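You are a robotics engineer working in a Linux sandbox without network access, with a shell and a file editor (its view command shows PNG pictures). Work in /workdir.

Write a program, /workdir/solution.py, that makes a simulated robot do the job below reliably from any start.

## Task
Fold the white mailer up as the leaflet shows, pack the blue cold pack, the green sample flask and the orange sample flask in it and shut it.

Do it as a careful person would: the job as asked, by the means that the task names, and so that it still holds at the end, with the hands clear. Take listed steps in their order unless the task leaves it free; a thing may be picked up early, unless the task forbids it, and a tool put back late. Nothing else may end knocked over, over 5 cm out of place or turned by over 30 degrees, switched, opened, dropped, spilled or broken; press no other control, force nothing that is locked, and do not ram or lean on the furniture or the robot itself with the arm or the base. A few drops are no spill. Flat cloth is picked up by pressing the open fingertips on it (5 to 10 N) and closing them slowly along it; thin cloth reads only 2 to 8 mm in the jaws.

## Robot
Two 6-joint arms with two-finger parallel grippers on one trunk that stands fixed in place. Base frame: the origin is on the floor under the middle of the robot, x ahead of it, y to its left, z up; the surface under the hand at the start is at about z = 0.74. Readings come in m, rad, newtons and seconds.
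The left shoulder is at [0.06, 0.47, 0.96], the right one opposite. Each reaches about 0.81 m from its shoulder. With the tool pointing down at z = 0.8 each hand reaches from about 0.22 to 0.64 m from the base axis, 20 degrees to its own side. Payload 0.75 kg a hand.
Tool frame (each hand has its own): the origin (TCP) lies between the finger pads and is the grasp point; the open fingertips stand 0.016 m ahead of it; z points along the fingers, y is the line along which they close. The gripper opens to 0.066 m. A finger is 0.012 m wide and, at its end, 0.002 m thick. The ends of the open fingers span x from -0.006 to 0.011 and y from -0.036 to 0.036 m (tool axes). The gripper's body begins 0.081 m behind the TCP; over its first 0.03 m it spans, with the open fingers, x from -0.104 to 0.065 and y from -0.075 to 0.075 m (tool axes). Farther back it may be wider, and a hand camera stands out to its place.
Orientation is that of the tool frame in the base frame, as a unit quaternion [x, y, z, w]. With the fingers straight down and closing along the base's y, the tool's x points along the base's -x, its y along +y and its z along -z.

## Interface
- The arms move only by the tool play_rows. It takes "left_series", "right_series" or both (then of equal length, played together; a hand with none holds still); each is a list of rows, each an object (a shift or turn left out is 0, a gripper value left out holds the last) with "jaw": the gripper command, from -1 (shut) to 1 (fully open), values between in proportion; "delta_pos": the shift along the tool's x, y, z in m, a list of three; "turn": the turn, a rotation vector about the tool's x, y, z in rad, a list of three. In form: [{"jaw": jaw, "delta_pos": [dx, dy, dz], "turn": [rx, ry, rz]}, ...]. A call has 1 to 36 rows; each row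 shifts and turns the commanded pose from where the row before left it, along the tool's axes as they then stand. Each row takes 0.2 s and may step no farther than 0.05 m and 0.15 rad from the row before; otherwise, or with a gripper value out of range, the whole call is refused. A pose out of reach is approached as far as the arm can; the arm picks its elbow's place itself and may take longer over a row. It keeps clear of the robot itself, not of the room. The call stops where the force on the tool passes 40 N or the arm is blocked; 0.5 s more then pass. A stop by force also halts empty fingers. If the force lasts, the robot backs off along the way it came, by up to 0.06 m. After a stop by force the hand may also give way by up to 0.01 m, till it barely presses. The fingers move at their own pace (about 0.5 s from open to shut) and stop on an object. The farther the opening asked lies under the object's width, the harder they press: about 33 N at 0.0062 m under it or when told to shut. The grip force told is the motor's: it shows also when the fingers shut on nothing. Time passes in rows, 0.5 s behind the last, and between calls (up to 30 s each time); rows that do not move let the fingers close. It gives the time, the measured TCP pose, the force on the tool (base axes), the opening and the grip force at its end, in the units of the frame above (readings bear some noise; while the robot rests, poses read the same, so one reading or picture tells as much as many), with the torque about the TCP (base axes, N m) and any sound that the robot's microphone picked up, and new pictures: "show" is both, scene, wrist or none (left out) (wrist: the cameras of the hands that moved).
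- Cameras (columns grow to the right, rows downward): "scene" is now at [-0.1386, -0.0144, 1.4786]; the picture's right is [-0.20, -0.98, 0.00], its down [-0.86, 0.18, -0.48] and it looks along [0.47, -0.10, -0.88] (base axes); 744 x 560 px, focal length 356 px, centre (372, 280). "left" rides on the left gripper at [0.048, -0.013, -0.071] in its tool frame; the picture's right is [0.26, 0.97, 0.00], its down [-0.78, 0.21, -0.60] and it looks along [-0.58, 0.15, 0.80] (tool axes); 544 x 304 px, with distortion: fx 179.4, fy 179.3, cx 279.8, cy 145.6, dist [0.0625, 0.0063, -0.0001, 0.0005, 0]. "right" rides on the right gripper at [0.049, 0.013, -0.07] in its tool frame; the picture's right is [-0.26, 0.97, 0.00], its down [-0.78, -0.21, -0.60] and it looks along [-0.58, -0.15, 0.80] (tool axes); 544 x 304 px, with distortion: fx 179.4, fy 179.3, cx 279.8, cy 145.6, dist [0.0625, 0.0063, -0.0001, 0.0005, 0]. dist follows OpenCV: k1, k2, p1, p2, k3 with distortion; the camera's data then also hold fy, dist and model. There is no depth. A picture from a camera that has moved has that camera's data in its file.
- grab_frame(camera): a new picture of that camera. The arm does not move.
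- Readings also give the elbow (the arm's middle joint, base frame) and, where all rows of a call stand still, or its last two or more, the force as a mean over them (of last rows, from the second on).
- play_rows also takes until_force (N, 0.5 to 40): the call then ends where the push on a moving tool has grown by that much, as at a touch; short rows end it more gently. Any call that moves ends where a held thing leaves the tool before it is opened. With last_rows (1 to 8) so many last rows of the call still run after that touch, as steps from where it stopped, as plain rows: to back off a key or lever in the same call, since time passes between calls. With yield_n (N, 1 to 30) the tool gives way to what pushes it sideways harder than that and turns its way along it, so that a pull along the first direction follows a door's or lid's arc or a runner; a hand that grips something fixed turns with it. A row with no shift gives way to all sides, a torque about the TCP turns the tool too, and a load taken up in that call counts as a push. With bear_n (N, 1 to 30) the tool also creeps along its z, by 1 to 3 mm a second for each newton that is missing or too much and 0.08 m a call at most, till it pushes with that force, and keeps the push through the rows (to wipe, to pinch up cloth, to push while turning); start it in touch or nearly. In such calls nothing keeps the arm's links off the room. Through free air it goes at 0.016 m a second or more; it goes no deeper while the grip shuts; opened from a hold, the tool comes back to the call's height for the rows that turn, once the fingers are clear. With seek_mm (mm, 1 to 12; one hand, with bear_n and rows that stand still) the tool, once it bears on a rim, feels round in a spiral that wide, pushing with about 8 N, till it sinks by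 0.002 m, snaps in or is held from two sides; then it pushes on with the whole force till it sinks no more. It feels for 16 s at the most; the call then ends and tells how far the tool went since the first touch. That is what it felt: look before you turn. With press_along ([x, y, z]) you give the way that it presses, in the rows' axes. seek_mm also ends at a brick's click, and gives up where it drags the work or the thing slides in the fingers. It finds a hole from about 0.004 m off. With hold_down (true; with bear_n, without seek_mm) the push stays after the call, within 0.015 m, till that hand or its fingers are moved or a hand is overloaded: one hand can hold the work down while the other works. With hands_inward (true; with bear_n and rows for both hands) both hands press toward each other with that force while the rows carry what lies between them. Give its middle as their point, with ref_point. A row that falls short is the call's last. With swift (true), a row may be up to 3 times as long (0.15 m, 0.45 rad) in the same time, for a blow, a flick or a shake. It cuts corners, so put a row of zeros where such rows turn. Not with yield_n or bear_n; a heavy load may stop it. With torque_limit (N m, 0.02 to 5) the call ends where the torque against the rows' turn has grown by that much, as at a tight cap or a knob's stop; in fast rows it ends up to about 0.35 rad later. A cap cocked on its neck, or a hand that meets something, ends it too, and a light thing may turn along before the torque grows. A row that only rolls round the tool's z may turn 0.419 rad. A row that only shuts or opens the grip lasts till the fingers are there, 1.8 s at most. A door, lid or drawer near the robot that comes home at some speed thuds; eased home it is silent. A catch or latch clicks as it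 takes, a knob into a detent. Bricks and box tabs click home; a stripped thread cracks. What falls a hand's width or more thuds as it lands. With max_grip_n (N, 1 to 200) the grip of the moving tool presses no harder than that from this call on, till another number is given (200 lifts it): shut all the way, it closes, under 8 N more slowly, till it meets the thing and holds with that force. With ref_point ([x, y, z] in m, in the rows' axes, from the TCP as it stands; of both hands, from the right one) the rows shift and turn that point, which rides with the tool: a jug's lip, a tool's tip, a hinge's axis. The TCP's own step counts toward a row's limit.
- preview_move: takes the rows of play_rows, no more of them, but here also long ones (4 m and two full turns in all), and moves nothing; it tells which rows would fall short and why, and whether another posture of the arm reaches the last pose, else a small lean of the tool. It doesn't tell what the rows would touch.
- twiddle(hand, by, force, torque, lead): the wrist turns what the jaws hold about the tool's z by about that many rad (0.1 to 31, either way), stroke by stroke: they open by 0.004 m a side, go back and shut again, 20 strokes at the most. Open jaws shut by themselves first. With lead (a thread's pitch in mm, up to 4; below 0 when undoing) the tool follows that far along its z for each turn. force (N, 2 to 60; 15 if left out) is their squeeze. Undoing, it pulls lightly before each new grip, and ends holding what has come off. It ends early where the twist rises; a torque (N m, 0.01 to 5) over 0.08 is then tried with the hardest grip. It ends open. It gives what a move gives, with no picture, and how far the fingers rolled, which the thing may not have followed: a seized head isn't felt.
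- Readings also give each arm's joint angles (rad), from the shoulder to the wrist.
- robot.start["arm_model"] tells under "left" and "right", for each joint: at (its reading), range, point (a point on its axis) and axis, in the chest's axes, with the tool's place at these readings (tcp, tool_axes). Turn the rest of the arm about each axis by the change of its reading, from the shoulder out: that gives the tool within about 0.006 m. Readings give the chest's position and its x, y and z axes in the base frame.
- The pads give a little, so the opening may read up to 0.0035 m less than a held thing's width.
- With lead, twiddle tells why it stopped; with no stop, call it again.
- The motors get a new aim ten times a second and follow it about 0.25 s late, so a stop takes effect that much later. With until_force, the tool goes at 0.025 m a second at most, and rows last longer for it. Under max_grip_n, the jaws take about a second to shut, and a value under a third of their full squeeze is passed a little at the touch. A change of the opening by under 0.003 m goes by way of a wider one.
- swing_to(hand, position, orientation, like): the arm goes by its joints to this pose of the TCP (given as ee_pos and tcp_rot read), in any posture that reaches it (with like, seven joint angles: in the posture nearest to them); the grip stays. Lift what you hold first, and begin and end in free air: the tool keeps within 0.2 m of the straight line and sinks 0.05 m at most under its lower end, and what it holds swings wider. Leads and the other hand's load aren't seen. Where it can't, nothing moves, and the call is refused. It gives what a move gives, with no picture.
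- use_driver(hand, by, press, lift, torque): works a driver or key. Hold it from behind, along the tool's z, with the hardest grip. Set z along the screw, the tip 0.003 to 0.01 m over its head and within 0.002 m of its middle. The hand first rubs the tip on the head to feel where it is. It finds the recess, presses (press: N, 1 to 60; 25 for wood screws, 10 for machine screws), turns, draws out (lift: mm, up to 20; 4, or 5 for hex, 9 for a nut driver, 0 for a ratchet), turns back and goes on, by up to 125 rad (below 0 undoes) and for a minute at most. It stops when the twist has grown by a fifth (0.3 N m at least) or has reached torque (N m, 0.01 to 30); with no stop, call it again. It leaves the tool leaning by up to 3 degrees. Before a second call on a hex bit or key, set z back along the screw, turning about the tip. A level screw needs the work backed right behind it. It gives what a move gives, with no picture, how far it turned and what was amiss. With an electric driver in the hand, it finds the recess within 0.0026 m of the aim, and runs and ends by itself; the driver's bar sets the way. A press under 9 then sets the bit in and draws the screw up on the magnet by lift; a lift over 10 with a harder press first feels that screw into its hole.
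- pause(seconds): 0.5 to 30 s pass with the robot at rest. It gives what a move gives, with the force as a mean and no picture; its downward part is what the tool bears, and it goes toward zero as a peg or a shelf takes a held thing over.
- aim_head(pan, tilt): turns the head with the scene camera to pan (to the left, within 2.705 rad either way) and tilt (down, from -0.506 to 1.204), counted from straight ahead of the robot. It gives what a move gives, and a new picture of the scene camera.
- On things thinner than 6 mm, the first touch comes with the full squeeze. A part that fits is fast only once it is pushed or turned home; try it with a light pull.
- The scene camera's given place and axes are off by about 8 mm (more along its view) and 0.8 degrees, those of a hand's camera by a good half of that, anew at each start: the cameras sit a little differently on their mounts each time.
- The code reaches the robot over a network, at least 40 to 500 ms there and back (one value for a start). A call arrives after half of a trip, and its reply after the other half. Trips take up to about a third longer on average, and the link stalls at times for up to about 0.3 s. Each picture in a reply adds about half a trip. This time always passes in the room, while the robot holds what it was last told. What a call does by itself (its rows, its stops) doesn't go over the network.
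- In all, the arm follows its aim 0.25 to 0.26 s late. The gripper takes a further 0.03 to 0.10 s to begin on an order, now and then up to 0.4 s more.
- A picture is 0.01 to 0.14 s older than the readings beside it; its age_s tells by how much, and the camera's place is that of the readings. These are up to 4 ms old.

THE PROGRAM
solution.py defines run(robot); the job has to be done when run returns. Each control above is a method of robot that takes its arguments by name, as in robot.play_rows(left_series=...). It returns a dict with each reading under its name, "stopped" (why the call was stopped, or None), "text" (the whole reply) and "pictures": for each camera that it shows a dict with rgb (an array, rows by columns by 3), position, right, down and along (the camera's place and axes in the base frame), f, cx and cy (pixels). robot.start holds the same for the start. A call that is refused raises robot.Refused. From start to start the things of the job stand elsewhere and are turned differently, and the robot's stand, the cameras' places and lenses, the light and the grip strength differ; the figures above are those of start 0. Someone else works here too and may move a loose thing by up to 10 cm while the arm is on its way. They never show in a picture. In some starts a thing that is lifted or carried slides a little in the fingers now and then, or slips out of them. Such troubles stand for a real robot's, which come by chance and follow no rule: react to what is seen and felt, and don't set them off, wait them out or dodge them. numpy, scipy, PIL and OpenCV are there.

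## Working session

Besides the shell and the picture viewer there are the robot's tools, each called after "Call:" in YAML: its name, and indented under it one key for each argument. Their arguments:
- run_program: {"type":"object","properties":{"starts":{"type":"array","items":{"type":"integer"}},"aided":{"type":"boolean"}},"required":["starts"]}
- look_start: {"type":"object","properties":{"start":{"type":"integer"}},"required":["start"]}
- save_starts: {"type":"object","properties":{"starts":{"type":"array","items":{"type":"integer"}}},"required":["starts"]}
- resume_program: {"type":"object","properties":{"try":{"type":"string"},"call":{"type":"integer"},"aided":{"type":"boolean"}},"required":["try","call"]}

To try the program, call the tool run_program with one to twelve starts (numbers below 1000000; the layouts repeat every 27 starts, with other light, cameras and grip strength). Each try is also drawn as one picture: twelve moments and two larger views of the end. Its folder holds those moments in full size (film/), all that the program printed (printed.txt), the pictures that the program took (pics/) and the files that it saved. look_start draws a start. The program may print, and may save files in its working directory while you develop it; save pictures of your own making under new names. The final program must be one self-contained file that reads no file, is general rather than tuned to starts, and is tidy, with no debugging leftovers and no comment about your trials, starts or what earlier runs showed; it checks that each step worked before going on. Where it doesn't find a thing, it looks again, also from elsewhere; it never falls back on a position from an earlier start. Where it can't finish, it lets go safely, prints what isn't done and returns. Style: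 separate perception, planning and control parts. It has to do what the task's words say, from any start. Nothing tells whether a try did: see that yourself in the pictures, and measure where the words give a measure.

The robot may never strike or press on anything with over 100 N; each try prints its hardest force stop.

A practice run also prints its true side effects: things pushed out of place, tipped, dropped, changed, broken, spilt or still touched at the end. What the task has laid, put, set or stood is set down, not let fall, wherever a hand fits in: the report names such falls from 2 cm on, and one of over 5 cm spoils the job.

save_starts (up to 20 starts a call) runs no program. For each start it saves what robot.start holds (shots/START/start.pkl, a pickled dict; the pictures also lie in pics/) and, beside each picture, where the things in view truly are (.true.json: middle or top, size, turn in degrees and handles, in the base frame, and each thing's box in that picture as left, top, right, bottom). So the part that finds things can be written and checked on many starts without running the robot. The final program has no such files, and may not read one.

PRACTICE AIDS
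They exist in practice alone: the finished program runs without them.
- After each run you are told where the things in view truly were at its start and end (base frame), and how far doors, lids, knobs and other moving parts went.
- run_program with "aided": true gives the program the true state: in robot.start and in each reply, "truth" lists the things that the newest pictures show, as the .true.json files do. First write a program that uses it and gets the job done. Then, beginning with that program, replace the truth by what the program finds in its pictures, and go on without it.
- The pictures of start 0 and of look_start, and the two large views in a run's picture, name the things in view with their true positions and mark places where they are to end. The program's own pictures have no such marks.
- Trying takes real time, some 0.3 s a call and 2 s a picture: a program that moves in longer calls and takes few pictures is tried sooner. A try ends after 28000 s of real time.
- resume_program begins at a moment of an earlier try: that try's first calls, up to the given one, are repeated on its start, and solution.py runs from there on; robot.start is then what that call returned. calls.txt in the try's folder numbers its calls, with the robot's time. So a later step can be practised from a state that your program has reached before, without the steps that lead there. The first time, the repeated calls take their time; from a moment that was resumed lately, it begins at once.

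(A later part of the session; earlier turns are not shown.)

```bash
cd /workdir; ls; wc -l src/*.py dev/*.py; cat dev/harness.py
```

```text
dev
pics
runs
shots
solution.py
src
start0
tmp
   86 src/0_head.py
  100 src/1_model.py
  205 src/2_percept.py
   76 src/3_kin.py
  174 src/4_ctrl.py
   16 src/5_plan.py
   36 src/6_job.py
   27 dev/dry.py
   55 dev/exp_lib.py
   52 dev/fingfit.py
   47 dev/flatfit.py
  265 dev/harness.py
   23 dev/kin.py
   17 dev/lib0.py
   19 dev/mont.py
   14 dev/off.py
 1212 total


# ------------------------------------------------------------------ dev harness
import sys, os, pickle, time
np.set_printoptions(precision=1, suppress=True, linewidth=220)
SHORT={'front wall':'F','back wall':'B','left front ear':'LFe','right front ear':'RFe','left back ear':'LBe','right back ear':'RBe','left outer wall':'Lo','left wall top':'Lt','left inner wall':'Li','right outer wall':'Ro','right wall top':'Rt','right inner wall':'Ri','lid':'lid','left lid wing':'Lw','right lid wing':'Rw','tuck flap':'flap'}
def tstr(r):
    T={t['name']:t for t in r.get('truth',[])}; s=''
    if 'white mailer' in T: m=T['white mailer']; s=f"base {m['centre']} yaw {wrap(m['yaw']+90):.0f} tilt {m['tilt']} |"
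    for k,v in SHORT.items():
        t=T.get('white mailer '+k)
        if t and abs(t['now'])>=0.5: s+=f" {v}={t['now']:.0f}"
    return s
PIV={'left outer wall':(0,93),'right outer wall':(0,-93),'back wall':(59,0),'front wall':(-59,0)}
def tplace(r):
    T={t['name']:t for t in r.get('truth',[])}; m=T['white mailer']; A=[(0,0)]; B=[m['centre'][:2]]
    for k,v in PIV.items():
        if 'white mailer '+k in T: A.append(v); B.append(T['white mailer '+k]['pivot'][:2])
    A=np.array(A)*MM; B=np.array(B); a=A-A.mean(0); b=B-B.mean(0)
    yaw=np.degrees(np.arctan2((a[:,0]*b[:,1]-a[:,1]*b[:,0]).sum(),(a*b).sum())) if len(A)>2 else wrap(m['yaw']+90)
    return np.r_[B.mean(0)-turn(Z,yaw)[:2,:2]@A.mean(0),yaw]
class Proxy:
    def __init__(s,robot,n=0): s._r=robot; s.start=robot.start; s.Refused=robot.Refused; s.n=n; s.job=None; s.last=robot.start; s.shots=[]; s.quiet=False
    def __getattr__(s,name):
        f=getattr(s._r,name)
        def call(**k):
            r=f(**k); s.n+=1; s.last=r
            if name=='preview_move': return r
            o=f"#{s.n} t{r.get('time_s',0):.0f} {name[:4]}"
            if s.job and name=='play_rows':
                for h,a in s.job.rig.arms.items():
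                    if h+'_series' in k:
                        a.take(r); e=gap(a.goal,a.pose)
                        o+=f" {h[0].upper()}{len(k[h+'_series'])} tip {(a.tip-[0,0,TABLE])*1e3} err {(a.tip-carry(a.goal,TIP))*1e3} {np.degrees(np.linalg.norm(e[3:])):.1f}d F {a.force.round()} w {a.width*1e3:.1f}"+(f" je {((a.q-a.goal_q)*1e3).round().astype(int)} lag {((a.aim_q-a.q)*1e3).round().astype(int)}" if getattr(s,'jv',0) else '')
            if r.get('pictures'):
                o+=' '+','.join(r['pictures'])+' '+tstr(r)
                if s.job:
                    for a in s.job.rig.arms.values():
                        if 'time_s' in r: a.take(r)
                    rig=s.job.rig
                    for c,p in r['pictures'].items():
                        rec=dict(n=s.n,cam=c,pic=p,pose=rig.scene_pose if c=='scene' else rig.arms[c].pose@rig.mounts[c],truth=r.get('truth'),arms={h:(a.pose,a.width,a.q) for h,a in rig.arms.items()},gauge=getattr(s.job,'gauge',None))
                        pickle.dump(rec,open(f'shot{s.n:03d}_{c}.pkl','wb'))
            if not s.quiet: print(o,r.get('stopped') or '',*[l for l in r['text'].split('\n') if any(w in l for w in ('sound','short','click','heard','thud'))],flush=True)
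            return r
        return call
def begin(robot,ck=None):
    sys.stdout=open('log.txt','w')
    px=Proxy(robot)
    if ck is None: job=Job(px)
    else:
        d=pickle.load(open(ck,'rb')); px.n=d['n']; job=Job.__new__(Job); job.__dict__.update(d['job'])
        rig=job.rig=Rig.__new__(Rig); rig.__dict__.update(d['rig']); rig.robot=px; rig.arms={}
        for h in HANDS:
            a=rig.arms[h]=Arm.__new__(Arm); a.__dict__.update(d['arms'][h]); a.chain=Chain.__new__(Chain); a.chain.__dict__.update(d['chains'][h])
        for a in rig.arms.values():
            if not hasattr(a,'pushing_point'): a.pushing_point=TIP
            if not hasattr(a,'torque'): a.torque=O
            if not hasattr(a,'lead'): a.lead=np.zeros(6); a.push=np.zeros(3); a.loaded_q=a.goal_q
        job.left,job.right=rig.arms['left'],rig.arms['right']; 'time_s' in robot.start and rig.take(robot.start)
    px.job=job; return job
def checkpoint(job,tag=''):
    rig=job.rig; n=rig.robot.n; plain=lambda o,*no:{k:v for k,v in o.__dict__.items() if k not in no}
    pickle.dump(dict(n=n,job=plain(job,'rig','left','right'),rig=plain(rig,'robot','arms','reply'),arms={h:plain(a,'chain') for h,a in rig.arms.items()},chains={h:plain(a.chain) for h,a in rig.arms.items()}),open(f'ck{n}.pkl','wb'))
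    print('== checkpoint',n,tag,flush=True)
def peek(job,cam='scene'):
    """picture + truth; sets job.place from the truth"""
    v=job.rig.view(cam); r=job.rig.robot.last
    if any(t['name']=='white mailer' for t in r.get('truth',[])):
        if getattr(job,'gauge',None) is None: job.gauge=on_table(job.place)@inverse(on_table(tplace(r)))
        T=job.gauge@on_table(tplace(r)); job.place=np.r_[T[:2,3],np.degrees(np.arctan2(T[1,0],T[0,0]))]
    return v
def B(job,u,v,w=0): return carry(on_table(job.place),np.array([u,v,w])*MM)
def HP(job,u,v,w,heading=0,lean=0,toward=0,point=TIP): return hand_pose(B(job,u,v,w),heading+job.place[2],lean,toward+job.place[2],point)
O=np.zeros(3)
def truetip(job,a):
    v=peek(job,a.hand); P,k,n=sight_on_blank(v,job.place,(10,6,4,3,3)); T=P@inverse(job.rig.mounts[a.hand])
    print('   seen tips',carry(inverse(on_table(job.place))@T,[TIP+Y*a.width/2,TIP-Y*a.width/2]).ravel()*1e3,'model',carry(inverse(on_table(job.place))@a.pose,[TIP+Y*a.width/2,TIP-Y*a.width/2]).ravel()*1e3,n)
def pol(t,r,h=59,s=1,off=0):
    """(u,w) of a point r from a hinge at u=s*h, folded by t, off mm outside the card's middle"""
    c,n=np.cos(np.radians(t)),np.sin(np.radians(t)); return s*(h+r*c+off*n),1.5+r*n-off*c
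def ang(job):
    T={t['name']:t for t in job.rig.robot.last.get('truth',[])}
    return {v:T['white mailer '+k]['now'] for k,v in SHORT.items() if 'white mailer '+k in T}
def sync(job):
    r=job.rig.robot.last
    if any(t['name']=='white mailer' for t in r.get('truth',[])):
        T=job.gauge@on_table(tplace(r)); job.place=np.r_[T[:2,3],np.degrees(np.arctan2(T[1,0],T[0,0]))]
def inb(job,p): return carry(inverse(on_table(job.place)),p)*1e3
def chain(h,ls,angs):
    a=np.radians(np.cumsum(angs)); return np.array([h+np.dot(ls,np.cos(a)),1.5+np.dot(ls,np.sin(a))])
def pad(arm,side): return TIP+side*Y*arm.width/2
def reporter(job,arm,keys,other=None):
    rig=job.rig; rig.robot.quiet=True
    def rep(tag='',pt=TIP,cam='scene',play=True,a=arm,keys=keys,**opt):
        s=any(x.rows for x in rig.arms.values()) and rig.play(**opt); F=a.force; t=rig.reply.get('text',''); peek(job,cam); A=ang(job)
        print(f'#{rig.robot.n}',tag,s or '','pl',job.place*[1e3,1e3,1],'tip',inb(job,carry(a.pose,pt)),'goal',inb(job,carry(a.goal,pt)),' '.join(f'{k}={A.get(k)}' for k in keys),'F',F.round(),f'w{a.width*1e3:.0f}',*[l for l in t.split('\n') if any(w in l for w in ('sound','short','click','heard','thud'))],flush=True)
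        assert not s
    return rep
def rolled(job,u,v,w,heading,lu,lv,point=TIP):
    """fingers lean by lu toward -u, then by lv toward +v"""
    Rm=turn(Z,job.place[2])@turn(X,lv)@turn(Y,lu)@turn(Z,heading)@DOWN
    return frame(B(job,u,v,w)-Rm@point,Rm)

def hold(job,arm,u,v,heading,lean,toward,P=15):
    arm.swing(HP(job,u,v,60,heading,lean,toward),jaw=1).line(HP(job,u,v,15,heading,lean,toward)).line(HP(job,u,v,3,heading,lean,toward),.05).shift(O,push=-P*Z,rows=2)
def unhold(arm,h=.08): arm.shift(O,push=O).shift(h*Z)
def press(job,arm,P,tol=3,n=4):
    for _ in range(n):
        if abs(arm.force[2]-P)<tol and not arm.rows: break
        if not arm.rows: arm.shift(O,push=arm.push-Z*np.clip(.85*(P-arm.force[2]),-12,12))
        assert not job.rig.play()
def tips(job,arm,tag=''):
    y=Y*max(arm.width,0)/2
    print(' ',tag,'tips',inb(job,carry(arm.pose,TIP+y)),inb(job,carry(arm.pose,TIP-y)),'goal w',inb(job,carry(arm.goal,[TIP+y,TIP-y]))[:,2],'F',arm.force.round(),'T',(np.array(job.rig.reply[arm.hand+'_wrist_torque'])*100).round(),'push',arm.push.round(),f'w{arm.width*1e3:.1f}',flush=True)
def pry(job,arm,key,u,v,inward,width,heading,P,C,angles,look=True):
    rig=job.rig; d=turn(Z,inward)@X; side=np.sign((turn(Z,heading)@Y)@d); far=TIP-side*Y*.033; near=TIP+side*Y*.033
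    at=lambda s,w,lean: HP(job,u+s*d[0],v+s*d[1],w,heading,lean,inward,far)
    arm.swing(at(-5,40,5),jaw=1).line(at(-5,6,5)); rig.move(within=.002)
    arm.pushing_point=far
    arm.line(at(-5,0,5),.04); press(job,arm,8,3); floor=carry(arm.pose,far)[2]
    arm.line(at(4,0,5),.04); rig.play()
    lag=(carry(arm.pose,far)-carry(arm.goal,far))*[1,1,0]
    D=turn(Z,job.place[2])@d; axis=np.cross(Z,D)
    arm.line(about(carry(arm.goal,far)+lag,axis,2.4)@shifted(arm.goal,lag*.7+(floor-TABLE+.0005)*Z)); arm.pushing_point=near*.8+far*.2; arm.shift(O,push=-P*Z*.8,rows=2)
    for _ in range(4):
        press(job,arm,P,4); hf=carry(arm.pose,far)[2]-floor; hn=carry(arm.pose,near)[2]-floor
        if hf<.0002 and hn<.0028: break
        arm.line(about(carry(arm.goal,TIP),axis,np.degrees((max(hn-.0024,0)-max(hf,0))/.066))@arm.goal)
    arm.wait(2,jaw=-1); rig.play(max_grip_n=C); tips(job,arm,f'closed, floor {(floor-TABLE)*1e3:.1f}'); arm.pushing_point=near
    base=arm.goal; hinge=carry(base,far)+D*width*MM+1*MM*Z; t0=0; t=0
    for t in angles if arm.width>.05 else ():
        more=arm.push-Z*np.clip(.8*(P-arm.force[2]),-10,10)
        for tt in np.linspace(t0,t,int(abs(t-t0)/6)+2)[1:]: arm.line(about(hinge,axis,tt)@base,push=more)
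        s=rig.play(); t0=t; look and peek(job,arm.hand if look=='hand' else 'scene'); a=ang(job).get(key,np.nan); r=np.radians(a)
        h=(carry(arm.pose,TIP-side*Y*arm.width/2)[2]-floor)*1e3
        print(f'    t={t} {key}={a} slip {(h-(width*np.sin(r)+1.5-1.5*np.cos(r)))/np.cos(r):.2f} w {arm.width*1e3:.1f} F {arm.force.round()} hand {np.degrees(np.arcsin((arm.pose[:3,1]*-side)[2])):.1f} near {inb(job,carry(arm.pose,TIP+side*Y*arm.width/2))} pl {job.place*[1e3,1e3,1]} push {arm.push[2]:.0f} g {rig.reply[arm.hand+"_gripper_force"]}',s or '',flush=True)
        if arm.width<.05 or s: break
    ok=arm.width>.05
    arm.wait(1,jaw=1).shift(-.006*(turn(axis,t)@D)).shift(O,push=O).shift(.03*Z); arm.pushing_point=TIP
    arm.line(shifted(about(hinge,axis,min(t,20))@base,.08*Z)); rig.play(max_grip_n=200); peek(job); print(f'#{rig.robot.n} pried',job.place*[1e3,1e3,1],tstr(rig.robot.last),flush=True)
    return ok

LONG={'F':'front','B':'back','LFe':'left front ear','RFe':'right front ear','LBe':'left back ear','RBe':'right back ear','Lo':'left outer','Lt':'left top','Li':'left inner','Ro':'right outer','Rt':'right top','Ri':'right inner','lid':'lid','Lw':'left wing','Rw':'right wing','flap':'flap'}
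def M(job,**f):
    """mailer model from the last truth"""
    job.folds={**getattr(job,'folds',{}),**ang(job)}
    return Mailer(job.place,{LONG[k]:v for k,v in {**job.folds,**f}.items()})
def _box(x,y,d,st=6):
    g=[np.linspace(a,b,int((b-a)/st)+2) for a,b in (x,y,d)]; P=np.stack(np.meshgrid(*g,indexing='ij'),-1).reshape(-1,3)
    P=P[((P==P.min(0))|(P==P.max(0))).any(1)]; return np.c_[P[:,:2],17-P[:,2]]*MM
def _finger():
    P=[]
    for d in np.arange(0,90,3.):
        h=min(5+22*d/67,27); c=4*max(0,1-d/67); t=min(2.4+25.6*d/62,28)
        P.append(_box((c-h,c+h),(0,t),(d,d+.01),4))
    return np.vstack(P)
_F=_finger(); _BODY={'rail':_box((-23,23),(-75,75),(89,117)),'cube':_box((40,63),(-25,25),(87,107)),'mount':_box((-120,-23),(-25,25),(107,152)),'wrist':_box((-32,32),(-32,32),(117,240),8)}
def cloud(pose,width):
    f=_F+Y*max(width,0)/2
    return {k:carry(pose,p) for k,p in {'f+':f,'f-':f*[1,-1,1],**_BODY}.items()}
def clear(m,pose,width,lim=6,tag=None):
    out=[]
    for part,p in cloud(pose,width).items():
        h=(p[:,2].min()-TABLE)*1e3
        if h<(lim if part[0]=='f' else 25): out.append(f'{part}/table {h:.0f}')
        pl=np.maximum(p[:,0]-.167,p[:,2]-.83).min()*1e3
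        if pl<15: out.append(f'{part}/PLATE {pl:.0f}')
        if p[:,1].min()<-.57: out.append(f'{part}/WALL {p[:,1].min():.3f}')
        for name in PANELS:
            d=m.distance(name,p).min()*1e3
            if d<lim: out.append(f'{part}/{name} {d:.0f}')
    if tag is not None: print('   clear',tag,'; '.join(out))
    return out
def on_panel(m,panel,u,v,w,z,y,point=TIP):
    """tool pose with its point at (u,v,w) of a panel, tool z and y given in the panel's flat axes"""
    z=unit(z); y=unit(np.array(y)-z*np.dot(y,z)); Rm=np.stack([np.cross(y,z),y,z],1)
    return m.pose(panel)@frame(np.array([u,v,w])*MM-Rm@point,Rm)

def SD(s): return 'left' if s>0 else 'right'
def bent(job,s,t,o=0): return Mailer(job.place,{SD(s)+' top':t/2,SD(s)+' inner':t/2,SD(s)+' outer':o})
def scoop(job,a,s,rep,P=8,t=42,r=48):
    out=TIP+s*Y*.033; pl=job.place.copy(); T=on_table(pl); V=T[:3,1]*s; rig=job.rig
    at=lambda v,w,lean: hand_pose(carry(T,np.array([0,s*v,w])*MM),pl[2],lean,pl[2]-s*90,out)
    g=hand_pose(Mailer(pl,{SD(s)+' top':t/2,SD(s)+' inner':t/2}).point(0,s*(175+r),1.5,SD(s)+' inner'),pl[2],90-t,pl[2]-s*90)
    a.line(at(257,6,28)); rig.move(within=.003); a.pushing_point=out
    a.line(at(257,0,28),.04).shift(O,push=-4*Z); press(job,a,P,2.5); floor=(carry(a.pose,out)[2]-TABLE)*1e3
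    a.line(at(246,floor,28),.04,push=a.push-V*3); rep('at edge',out)
    a.line(at(243,12,36),.04,push=-V*2); rep('up',out)
    a.line(g,.04,push=-V*1); rep('in',out); a.pushing_point=TIP
    a.wait(1,jaw=0).wait(1,jaw=-1).shift(O,push=O); rep('shut',max_grip_n=200)
    return g
def pinch(job,a,m,panel,u,v,z,y,depth=45,width=.04,swing=True):
    g=on_panel(m,panel,u,v,1.5,z,y); pre=shifted(g,-depth*MM*g[:3,2])
    (a.swing if swing else a.line)(pre,jaw=jaw_for(width)); a.line(g,.1); job.rig.move(within=.004); a.wait(2,jaw=-1); assert not job.rig.play(max_grip_n=200)
    return g
def stickB(job,t,back=0,rr=None):
    a=np.radians(np.interp(t,(20,60,90,120,150),(-10,10,30,50,70))); r=np.interp(t,(60,120),(225,160)); v=np.interp(t,(60,120),(-50,-30))
    m=Mailer(job.place,{'back':t}); z=np.array([0,np.cos(a),np.sin(a)]); P=m.pose('back')
    return on_panel(m,'back',59+r,v-back,-8,z,P[:3,:3].T@-(on_table(job.place)[:3,0]))

def edge_h(job,s):
    A=ang(job); k=SD(s)[0].upper(); m=Mailer(job.place,{SD(s)+' outer':A.get(k+'o',0),SD(s)+' top':A.get(k+'t',0),SD(s)+' inner':A.get(k+'i',0)})
    return (m.point(0,s*248.5,0,SD(s)+' inner')[2]-TABLE)*1e3
def flick(job,a,s,C,angles,rep,lean=10,P=9,deg=4,u=0,first=True):
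    rig=job.rig; out=TIP+s*Y*.033; D=-s*on_table(job.place)[:3,1]; place=job.place.copy()
    def at(t,r=155.5,w=0):
        p=Mailer(place,{SD(s)+' outer':t}).point(u,s*(93+r),w,SD(s)+' outer')
        return hand_pose(p,place[2],lean,place[2]-s*90,out)
    if first: a.swing(at(0,162,40),jaw=1)
    a.line(at(0,162,6)); rig.move(within=.003); a.pushing_point=out
    a.line(at(0,162,0),.04).shift(O,push=-4*Z); press(job,a,P,2.5); floor=carry(a.pose,out)[2]-TABLE
    a.line(at(0,155.5,floor*1e3),.04,push=a.push+D*(C+2)); rep('at edge',out); t0=0
    for t in angles:
        for tt in np.linspace(t0,t,int(abs(t-t0)/deg)+2)[1:]:
            a.line(at(tt,155.5,floor*1e3),push=turn(np.cross(D,Z),-tt)@D*C)
        t0=t; rep(t,out); print('      depth',edge_h(job,s)-(carry(a.pose,out)[2]-TABLE-floor)*1e3)
    a.line(at(t,158,floor*1e3),push=O,rows=3).line(at(t,166,floor*1e3),.05); rep('off',out); print('      gap',edge_h(job,s))
def cs(d): return np.cos(np.radians(d)),np.sin(np.radians(d))
def tipped(place,deg): return about(carry(on_table(place),[.059,0,0]),on_table(place)[:3,1],deg)
def truthp(job,name): return [t['centre'] for t in job.rig.robot.last.get('truth',[]) if name in t['name']]
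def noseup(S,p,lift=0): return on_table(S)@frame([-.05*p/45,0,lift])@about(np.array([.3165,0,0]),Y,p)
def gF(S,f,p,v=-35,a=0,r=42):
    c,n=cs(a); return noseup(S,p)@inverse(on_table(S))@on_panel(Mailer(S,{'front':f}),'front',-59-r,v,1.5,(c,n,0),-Z)
def handle(S,t,s=1,r=48,u=0): return hand_pose(Mailer(S,{SD(s)+' top':t/2,SD(s)+' inner':t/2}).point(u,s*(175+r),1.5,SD(s)+' inner'),S[2],90-t,S[2]-s*90)
def nosedown(S,deg): return about(carry(on_table(S),[-.134,0,0]),on_table(S)[:3,1],-deg)
def gF(S,f,p,v=-40,a=0,r=42,y=Z):
    c,n=cs(a); return tipped(S,p)@on_panel(Mailer(S,{'front':f}),'front',-59-r,v,1.5,(c,n,0),y)
def st(job): print('     ',tstr(job.rig.robot.last),flush=True)
def ear_pose(job,s,wall,t,r=42,w=22,lean=45,bear=15,base=None,heading=None):
    """shut fingertips pushing an ear's outer face; wall=+1 back, -1 front"""
    pl=job.place if base is None else base; c,n=cs(t); off=5
    u=wall*(59-r*n+off*c); v=s*(90+r*c+off*n); toward=-s*(90+wall*bear)
    hd=toward if heading is None else heading
    return hand_pose(carry(on_table(pl),np.array([u,v,w])*MM),pl[2]+hd,lean,pl[2]+toward)
EAR={1:((-30,20,60,100,140),(46,42,32,30,32),(0,0,0,-15,-40)),-1:((-30,20,60,100,140),(32,32,30,28,30),(8,8,0,-10,-25))}
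def ear2(job,s,wall,t,base=None,r=43,w=22):
    ts,ls,bs=EAR[wall]; return ear_pose(job,s,wall,t,r,np.interp(t,(40,100),(w-4,w+8)),np.interp(t,ts,ls),np.interp(t,ts,bs),base)
EAR={1:((-30,20,60,100,140),(42,40,34,32,32),(0,0,-5,-20,-35)),-1:((-30,20,60,100,140),(30,30,30,30,30),(0,0,0,0,-10))}
EW={1:.044,-1:.0}
def ear2(job,s,wall,t,base=None,r=43,w=22):
    ts,ls,bs=EAR[wall]; p=ear_pose(job,s,wall,t,r,np.interp(t,(40,100),(w-4,w+8)),np.interp(t,ts,ls),np.interp(t,ts,bs),base)
    return p@frame(-Y*EW[wall]/2*wall*s)
EAR={1:((-30,20,60,100,140),(50,50,48,46,44),(5,0,-12,-20,-28)),-1:((-30,20,60,100,140),(32,32,32,35,38),(0,0,0,0,-5))}
def ear2(job,s,wall,t,base=None,r=43,w=27):
    ts,ls,bs=EAR[wall]; return ear_pose(job,s,wall,t,r,w,np.interp(t,ts,ls),np.interp(t,ts,bs),base)
def do_ear(job,a,s,wall,dwell=5,top=143):
    key=SD(s)[0].upper()+'FB'[wall>0]+'e'; rep=reporter(job,a,(key,'F','B','lid')); pl=job.place.copy(); f=lambda t,**k: ear2(job,s,wall,t,pl,**k)
    t0=-40; out=on_table(pl)[:3,1]*s
    a.line(shifted(f(t0),.04*Z+.06*out),jaw=-1).line(f(t0)); rep('start')
    for t in (20,60,100,125,top):
        for tt in np.linspace(t0,t,4)[1:]: a.line(f(tt),.08)
        t0=t; rep(t); clear(M(job),a.pose,0,3,tag=t)
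    job.rig.robot.pause(seconds=dwell)
    a.line(f(110)).line(f(70,r=50)).shift(.05*Z+.06*out); rep('rest'); st(job)
def roll_pose(S,s,v,w,lean,width,u=0):
    return hand_pose(carry(on_table(S),np.array([u,s*v,w])*MM),S[2]+180,lean,S[2]-s*90,TIP+s*Y*width*MM/2)
def arc(deg,r,c=(93,1.5)): return c[0]+r*np.cos(np.radians(deg)),c[1]+r*np.sin(np.radians(deg))
def roll_pose(S,s,v,w,lean,width,hd=180,u=0):
    return hand_pose(carry(on_table(S),np.array([u,s*v,w])*MM),S[2]-s*hd,lean,S[2]-s*90,TIP+s*Y*width*MM/2)
def stickB(job,t,back=0,S=None):
    S=job.place if S is None else S
    a=np.radians(np.interp(t,(20,60,85,105,125),(-10,10,35,55,70))); r=np.interp(t,(60,85,105,125),(225,190,130,60)); v=np.interp(t,(60,120),(-50,-20))
    m=Mailer(S,{'back':t}); z=np.array([-np.interp(t,(105,150),(0,.35)),np.cos(a),np.sin(a)])*[-1,1,1]*[-1,1,1]; P=m.pose('back')
    return on_panel(m,'back',59+r,v-back,-6,z,P[:3,:3].T@-(on_table(S)[:3,0]))
```

```bash
cd /workdir; cat src/0_head.py src/1_model.py src/4_ctrl.py
```

```text
"""Fold the white mailer, pack the cold pack and both flasks into it, and shut it.

Parts: geometry, the mailer's model, perception, kinematics, control, planning, and the job.
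Lengths are metres and angles of creases and turns are degrees. Poses are 4 x 4 matrices.
The mailer's own frame lies on the table under the middle of its floor: u points to the
lid, v to the left and w up.
"""
import cv2
import numpy as np
from scipy import ndimage, optimize
from scipy.spatial.transform import Rotation

TABLE = 0.74
HANDS = ("left", "right")
MM = 0.001


class Trouble(Exception):
    """A step of the job that could not be done."""


# ----------------------------------------------------------------------------------------
# Geometry
# ----------------------------------------------------------------------------------------

X, Y, Z = np.eye(3)


def unit(v):
    v = np.asarray(v, float)
    return v / np.linalg.norm(v, axis=-1, keepdims=True)


def from_rotvec(v):
    return cv2.Rodrigues(np.asarray(v, float))[0]


def to_rotvec(matrix):
    return Rotation.from_matrix(matrix).as_rotvec()


def turn(axis, degrees):
    return from_rotvec(np.asarray(axis, float) * np.radians(degrees))


def frame(position=(0, 0, 0), rotation=np.eye(3)):
    pose = np.eye(4)
    pose[:3, :3], pose[:3, 3] = rotation, position
    return pose


def inverse(pose):
    return frame(-pose[:3, :3].T @ pose[:3, 3], pose[:3, :3].T)


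def carry(pose, points):
    return np.asarray(points, float) @ pose[:3, :3].T + pose[:3, 3]


def shifted(pose, by):
    return frame(pose[:3, 3] + by, pose[:3, :3])


def nudged(pose, step):
    """The pose shifted by step[:3] and turned about its own origin by step[3:]."""
    return frame(pose[:3, 3] + step[:3], from_rotvec(step[3:]) @ pose[:3, :3])


def about(point, axis, degrees):
    """The motion that turns about an axis through a point."""
    rotation = turn(axis, degrees)
    return frame(point - rotation @ point, rotation)


def gap(start, end):
    """The step that nudges start to end."""
    return np.r_[end[:3, 3] - start[:3, 3], to_rotvec(end[:3, :3] @ start[:3, :3].T)]


def on_table(place):
    """The pose of a place (x, y, yaw) on the table."""
    return frame([place[0], place[1], TABLE], turn(Z, place[2]))


def wrap(degrees, period=360):
    return (degrees + period / 2) % period - period / 2


# ----------------------------------------------------------------------------------------
# The mailer's model
# ----------------------------------------------------------------------------------------

CARD = 3 * MM

# The left half of the flat blank's outline as (u, v) in mm; None marks a slit between panels.
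HALF_OUTLINE = [
    (316.5, 0), (316.5, 58), (314, 68), (308, 74), (299, 76.5), (249, 77.5), (249, 82), (241, 82),
    (220, 146.5), (185, 146.5), (172, 141), (160, 132), (150, 121), (143, 110), (138, 97), (136, 82), None,
    (131, 90), (131, 121), (117, 144.5), (66, 144.5), None,
    (60, 150), (60, 168), (56.5, 170), (56, 175), (53, 248.5),
    (-53, 248.5), (-56, 175), (-56.5, 170), (-60, 168), (-60, 150), None,
    (-66, 144.5), (-117, 144.5), (-131, 121), (-131, 90), (-134, 90), (-134, 15)]


def flat_polygon():
    half = np.array([corner for corner in HALF_OUTLINE if corner]) * MM
    return np.vstack([half, half[::-1] * [1, -1]])


def flat_edges(spacing=4):
    """Points along the flat blank's upper rim, with the rim's outward normals."""
    points, normals = [], []
    for start, end in zip(HALF_OUTLINE, HALF_OUTLINE[1:]):
        if start is None or end is None or np.hypot(*np.subtract(end, start)) < 6:
            continue
        along = np.subtract(end, start)
        count = int(max(1, np.hypot(*along) // spacing))
        for share in (np.arange(count) + 0.5) / count:
            u, v = start + share * along
            for side in (1, -1):
                points.append([u * MM, side * v * MM, CARD - 0.2 * MM])
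                normals.append(unit([along[1], -side * along[0], 0]))
    return np.array(points), np.array(normals)


def mirrored(corners):
    return corners + [(u, -v) for u, v in corners[::-1]]


def lay_out_panels():
    """Each panel's parent, its outline in the flat blank, and the way it extends from its crease.

    An outline begins and ends on the panel's crease. Parents come before their children.
    """
    panels = {"floor": (None, mirrored([(-59, 93), (59, 93)]), None),
              "front": ("floor", mirrored([(-59, 90), (-134, 90)]), -X),
              "back": ("floor", mirrored([(59, 90), (134, 90)]), X),
              "lid": ("back", mirrored([(134, 82), (249, 82)]), X),
              "flap": ("lid", mirrored([(249, 77.5), (299, 76.5), (308, 74), (314, 68), (316.5, 58)]), X)}
    ear = [(62, 90), (62, 141), (66, 144.5), (117, 144.5), (131, 121), (131, 90)]
    wing = [(136, 82), (138, 97), (143, 110), (150, 121), (160, 132), (172, 141), (185, 146.5), (220, 146.5), (241, 82)]
    for side, sign in SIDES.items():
        for name, parent, outline in (
                ("front ear", "front", [(-u, v) for u, v in ear]), ("back ear", "back", ear), ("wing", "lid", wing),
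                ("outer", "floor", [(-60, 93), (-60, 168), (60, 168), (60, 93)]),
                ("top", side + " outer", [(-56.5, 168), (-56, 175), (56, 175), (56.5, 168)]),
                ("inner", side + " top", [(-56, 175), (-53, 248.5), (53, 248.5), (56, 175)])):
            panels[f"{side} {name}"] = (parent, [(u, sign * v) for u, v in outline], sign * Y)
    return {name: (parent, np.array(outline) * MM, way) for name, (parent, outline, way) in panels.items()}


SIDES = {"left": 1, "right": -1}
PANELS = lay_out_panels()


class Mailer:
    """The mailer's state: its place (x, y, yaw) on the table and how far each crease is folded."""

    def __init__(self, place, folds=()):
        self.place = np.array(place, float)
        self.folds = {**dict.fromkeys(list(PANELS)[1:], 0.0), **dict(folds)}

    def with_folds(self, folds):
        return Mailer(self.place, {**self.folds, **folds})

    def pose(self, panel="floor"):
        """The pose that carries a panel's points from the flat blank to where they are."""
        parent, outline, way = PANELS[panel]
        if parent is None:
            return on_table(self.place)
        return self.pose(parent) @ about([*outline[0], CARD / 2], np.cross(way, Z), self.folds[panel])

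    def point(self, u, v, w=0, panel="floor"):
        """Where a point of a panel is, given in mm in the flat blank."""
        return carry(self.pose(panel), np.array([u, v, w]) * MM)

    def distance(self, panel, points):
        """About how far points are from a panel; negative inside it."""
        local = carry(inverse(self.pose(panel)), points)
        outline = PANELS[panel][1]
        along = unit(np.roll(outline, -1, 0) - outline)
        normals = along[:, ::-1] * [1, -1]
        normals *= np.sign(((outline - outline.mean(0)) * normals).sum(1))[:, None]
        beside = (local[:, :2] @ normals.T - (outline * normals).sum(1)).max(1)
        above = abs(local[:, 2] - CARD / 2) - CARD / 2
        return np.hypot(np.maximum(beside, 0), np.maximum(above, 0)) + np.minimum(np.maximum(beside, above), 0)


# ----------------------------------------------------------------------------------------
# Control
# ----------------------------------------------------------------------------------------

ROW_TIME = 0.2
ROW_SHIFT, ROW_TURN, ROWS_PER_CALL = 0.042, 0.135, 36
DOWN = np.diag([-1.0, 1.0, -1.0])
TIP = np.array([0.004, 0, 0.017])


def hand_pose(position, heading=0, lean=0, toward=0, point=TIP):
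    """The tool's pose with its point at a position.

    The hand's camera looks along the bearing heading and the jaws close across it; the
    fingers lean from straight down toward the bearing toward.
    """
    rotation = turn(turn(Z, toward) @ -Y, lean) @ turn(Z, heading) @ DOWN
    return frame(position - rotation @ point, rotation)


def jaw_for(width):
    return float(np.clip(2 * width / OPENING - 1, -1, 1))


class Arm:
    """One arm: where it is, where it is meant to go, and the rows queued for it.

    The joints are soft and have friction. So the motors are aimed ahead of the goal: by the
    friction's dead band in the direction of travel, and by the give that yields a wanted push.
    """

    STIFFNESS = np.array([43, 265, 227, 10.4, 37, 10.4])
    DEAD_BAND = np.array([5, 10, 6, 2, 2, 4]) * 1e-3

    def __init__(self, hand, start):
        self.hand, self.chain = hand, Chain(start, hand)
        self.take(start)
        self.rows, self.pushing_point = [], TIP
        self.resync()

    def take(self, reply):
        rotation = Rotation.from_quat(reply[self.hand + "_tcp_rot"]).as_matrix()
        self.read = frame(reply[self.hand + "_ee_pos"], rotation)
        self.q = self.chain.read_joints(self.read, np.array(reply[self.hand + "_joint angles"])[Chain.JOINTS])
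        self.force = np.array(reply[self.hand + "_ft_force"])
        self.width = reply[self.hand + "_grip_width"]

    def resync(self):
        """Take the place where the arm has got to as its goal and as the motors' aim."""
        self.aim_q = self.goal_q = self.q
        self.lead, self.push = np.zeros(6), np.zeros(3)

    @property
    def pose(self):
        return self.chain.true_pose(self.q)

    @property
    def tip(self):
        return carry(self.pose, TIP)

    @property
    def goal(self):
        return self.chain.true_pose(self.goal_q)

    def _step(self, q, jaw=None):
        """Queue one step of the goal; it takes more than one row only where one is too short."""
        self.lead = np.clip(self.lead + 3 * (q - self.goal_q), -self.DEAD_BAND, self.DEAD_BAND)
        self.goal_q = q
        pose, jacobian, _ = self.chain.links(q)
        wrench = np.r_[self.push, np.cross(pose[:3, :3] @ self.pushing_point, self.push)]
        start, end = self.aim_q, q + self.lead + jacobian.T @ wrench / self.STIFFNESS
        step = gap(self.chain.read_pose(start), self.chain.read_pose(end))
        count = int(max(np.linalg.norm(step[:3]) / 0.048, np.linalg.norm(step[3:]) / 0.146)) + 1
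        for share in np.arange(1, count + 1) / count:
            before, self.aim_q = self.aim_q, start + share * (end - start)
            step = inverse(self.chain.read_pose(before)) @ self.chain.read_pose(self.aim_q)
            row = {"delta_pos": step[:3, 3].tolist(), "turn": to_rotvec(step[:3, :3]).tolist()}
            self.rows.append(row if jaw is None else {**row, "jaw": jaw})

    def line(self, pose, speed=0.15, jaw=None, push=None, rows=1):
        """Queue a straight move of the tool, along which its push changes to the given force."""
        start, first_push = self.goal, self.push
        step = gap(start, pose)
        count = int(np.ceil(max(np.linalg.norm(step[:3]) / (speed * ROW_TIME), np.linalg.norm(step[3:]) / ROW_TURN, rows)))
        for share in np.arange(1, count + 1) / count:
            q, miss = self.chain.joints(nudged(start, share * step), self.goal_q)
            if miss > 0.003:
                raise Trouble(f"the {self.hand} hand cannot reach {pose[:3, 3].round(3)}")
            if push is not None:
                self.push = first_push + share * (push - first_push)
            self._step(q, jaw)
        return self

    def shift(self, by, **how):
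        return self.line(shifted(self.goal, by), **how)

    def swing(self, pose, jaw=None):
        """Queue a move by the joints, through free air."""
        end = self.chain.posture(pose)
        if end is None:
            raise Trouble(f"the {self.hand} hand cannot reach {pose[:3, 3].round(3)}")
        path = np.linspace(self.goal_q, end, 25)
        poses = [self.chain.read_pose(q) for q in path]
        steps = np.array([gap(a, b) for a, b in zip(poses, poses[1:])])
        rows = np.maximum(np.linalg.norm(steps[:, :3], axis=1) / ROW_SHIFT, np.linalg.norm(steps[:, 3:], axis=1) / ROW_TURN)
        rows = np.r_[0, np.cumsum(rows + 1e-6)]
        for at in np.linspace(0, rows[-1], int(rows[-1]) + 2)[1:]:
            self._step(np.array([np.interp(at, rows, joint) for joint in path.T]), jaw)
        return self

    def wait(self, rows=1, jaw=None):
        self.rows += [{} if jaw is None else {"jaw": jaw}] * rows
        return self

    def learn(self, share):
        """Put a share of what the last free move fell short by down to the motors' aim."""
        self.aim_q = self.aim_q - share * (self.goal_q - self.q)
        self.lead = np.clip(self.lead + 3 * (self.goal_q - self.q), -self.DEAD_BAND, self.DEAD_BAND)

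    def miss(self):
        return np.linalg.norm(self.tip - carry(self.goal, TIP))


class Rig:
    """Both arms and the cameras."""

    def __init__(self, robot):
        self.robot, self.reply = robot, robot.start
        self.arms = {hand: Arm(hand, robot.start) for hand in HANDS}
        pictures = robot.start["pictures"]
        self.mounts = {hand: find_mount(pictures[hand], inverse(arm.read) @ told_pose(pictures[hand]))
                       for hand, arm in self.arms.items()}
        self.scene_pose = told_pose(pictures["scene"])

    def take(self, reply):
        self.reply = reply
        for arm in self.arms.values():
            arm.take(reply)

    def play(self, **options):
        """Play the queued rows of both arms. Returns why they were stopped, or None."""
        moving = [arm for arm in self.arms.values() if arm.rows]
        count = max(len(arm.rows) for arm in moving)
        series = {arm.hand + "_series": arm.rows + [{}] * (count - len(arm.rows)) for arm in moving}
        for arm in moving:
            arm.rows = []
        for first in range(0, count, ROWS_PER_CALL):
            part = {name: rows[first:first + ROWS_PER_CALL] for name, rows in series.items()}
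            self.take(self.robot.play_rows(**part, **options))
            if self.reply["stopped"]:
                for arm in moving:
                    arm.resync()
                break
        return self.reply["stopped"]

    def move(self, within=None):
        """Play rows that lead through free air; within is how close the fingertips have to come."""
        moving = [arm for arm in self.arms.values() if arm.rows]
        for _ in range(4):
            if self.play():
                raise Trouble(f"a hand was stopped on its way: {self.reply['stopped']}")
            off = [arm for arm in moving if within and arm.miss() > within]
            for arm in moving:
                arm.learn(0.9 if arm in off else 0.3)
            if not off:
                return
            moving = [arm.shift(np.zeros(3)) for arm in off]
        self.play()

    def view(self, camera):
        pose = self.scene_pose if camera == "scene" else self.arms[camera].pose @ self.mounts[camera]
        return View(self.robot.grab_frame(camera=camera)["pictures"][camera], pose)
```

```bash
cd /workdir; cat tmp/r.py; ls tmp runs | head -150
```

```text
def run(robot):
    job=begin(robot,'/workdir/runs/056_start13/ck78.pkl'); rig=job.rig; L,R=job.left,job.right; DRY='DRY' in globals()
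    peek(job); K=('B','lid','LBe','RBe','Lo','Ro'); rep=reporter(job,R,K); S=np.array([.335,-.2,0])
    R.shift(np.array([.03,-.04,0])); L.line(on_table(S)@inverse(on_table(job.place))@L.goal,.08); rep('moved'); S=S if DRY else job.place.copy()
    def at(t):
        m=Mailer(S,{'back':t}); return hand_pose(m.point(59+60,-25,-4,'back'),S[2]-40,np.interp(t,(70,120,160),(48,25,5)),S[2]+150)
    def n(t): return Mailer(S,{'back':t}).pose('back')[:3,2]
    R.line(shifted(at(50),.08*Z)).line(at(50)); rep('start'); clear(M(job,B=78),R.goal,0,tag=0)
    def go(a,b):
        for t in np.linspace(a,b,int(abs(a-b)/8)+2)[1:]: R.line(at(t),push=O)
    t0=50
    for top,dwell in ((140,0),(140,30),(152,0),(165,0),(165,10)):
        go(t0,top); rep(f'top {top}'); clear(M(job,B=min(top,150)),R.goal,0,tag=0)
        if dwell: rig.robot.pause(seconds=dwell)
        go(top,60); t0=60; rep(f'   rest after {dwell}')
    rig.robot.pause(seconds=20); rep('later')
runs:
003_start3
004_start6
005_start6
006_start6
007_start6
008_start6
009_start6
010_start6
011_start33
011_start6
011_start60
012_start12
012_start6
013_start13
014_start13
015_start13
016_start13
017_start13
018_start13
019_start13
020_start13
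021_start13
022_start13
023_start13
024_start13
025_start13
026_start13
027_start13
028_start13
029_start13
030_start13
031_start13
032_start13
033_start13
034_start13
035_start13
036_start13
037_start13
038_start13
039_start13
040_start13
041_start13
042_start13
043_start13
044_start13
045_start13
046_start13
047_start13
048_start13
049_start13
050_start13
051_start13
052_start13
053_start13
054_start13
055_start13
056_start13
057_start13
058_start13
059_start13
060_start13
061_start13

tmp:
D.pkl
a.png
b.png
blank.png
dry
e.py
geo.py
k1.py
k2.py
l1.py
lay.py
lay0.png
lay1.png
leaf.png
m.png
m0.png
m12.png
m18.png
m24.png
m6.png
outline.py
p1.py
r.py
r1.py
r_AB.py
r_long.py
rect.py
ref.npy
run.py
t.py
t1.py
t2.py
t3.py
t4.py
t5.py
t6.py
v1.py
w1.png
w3.png
```

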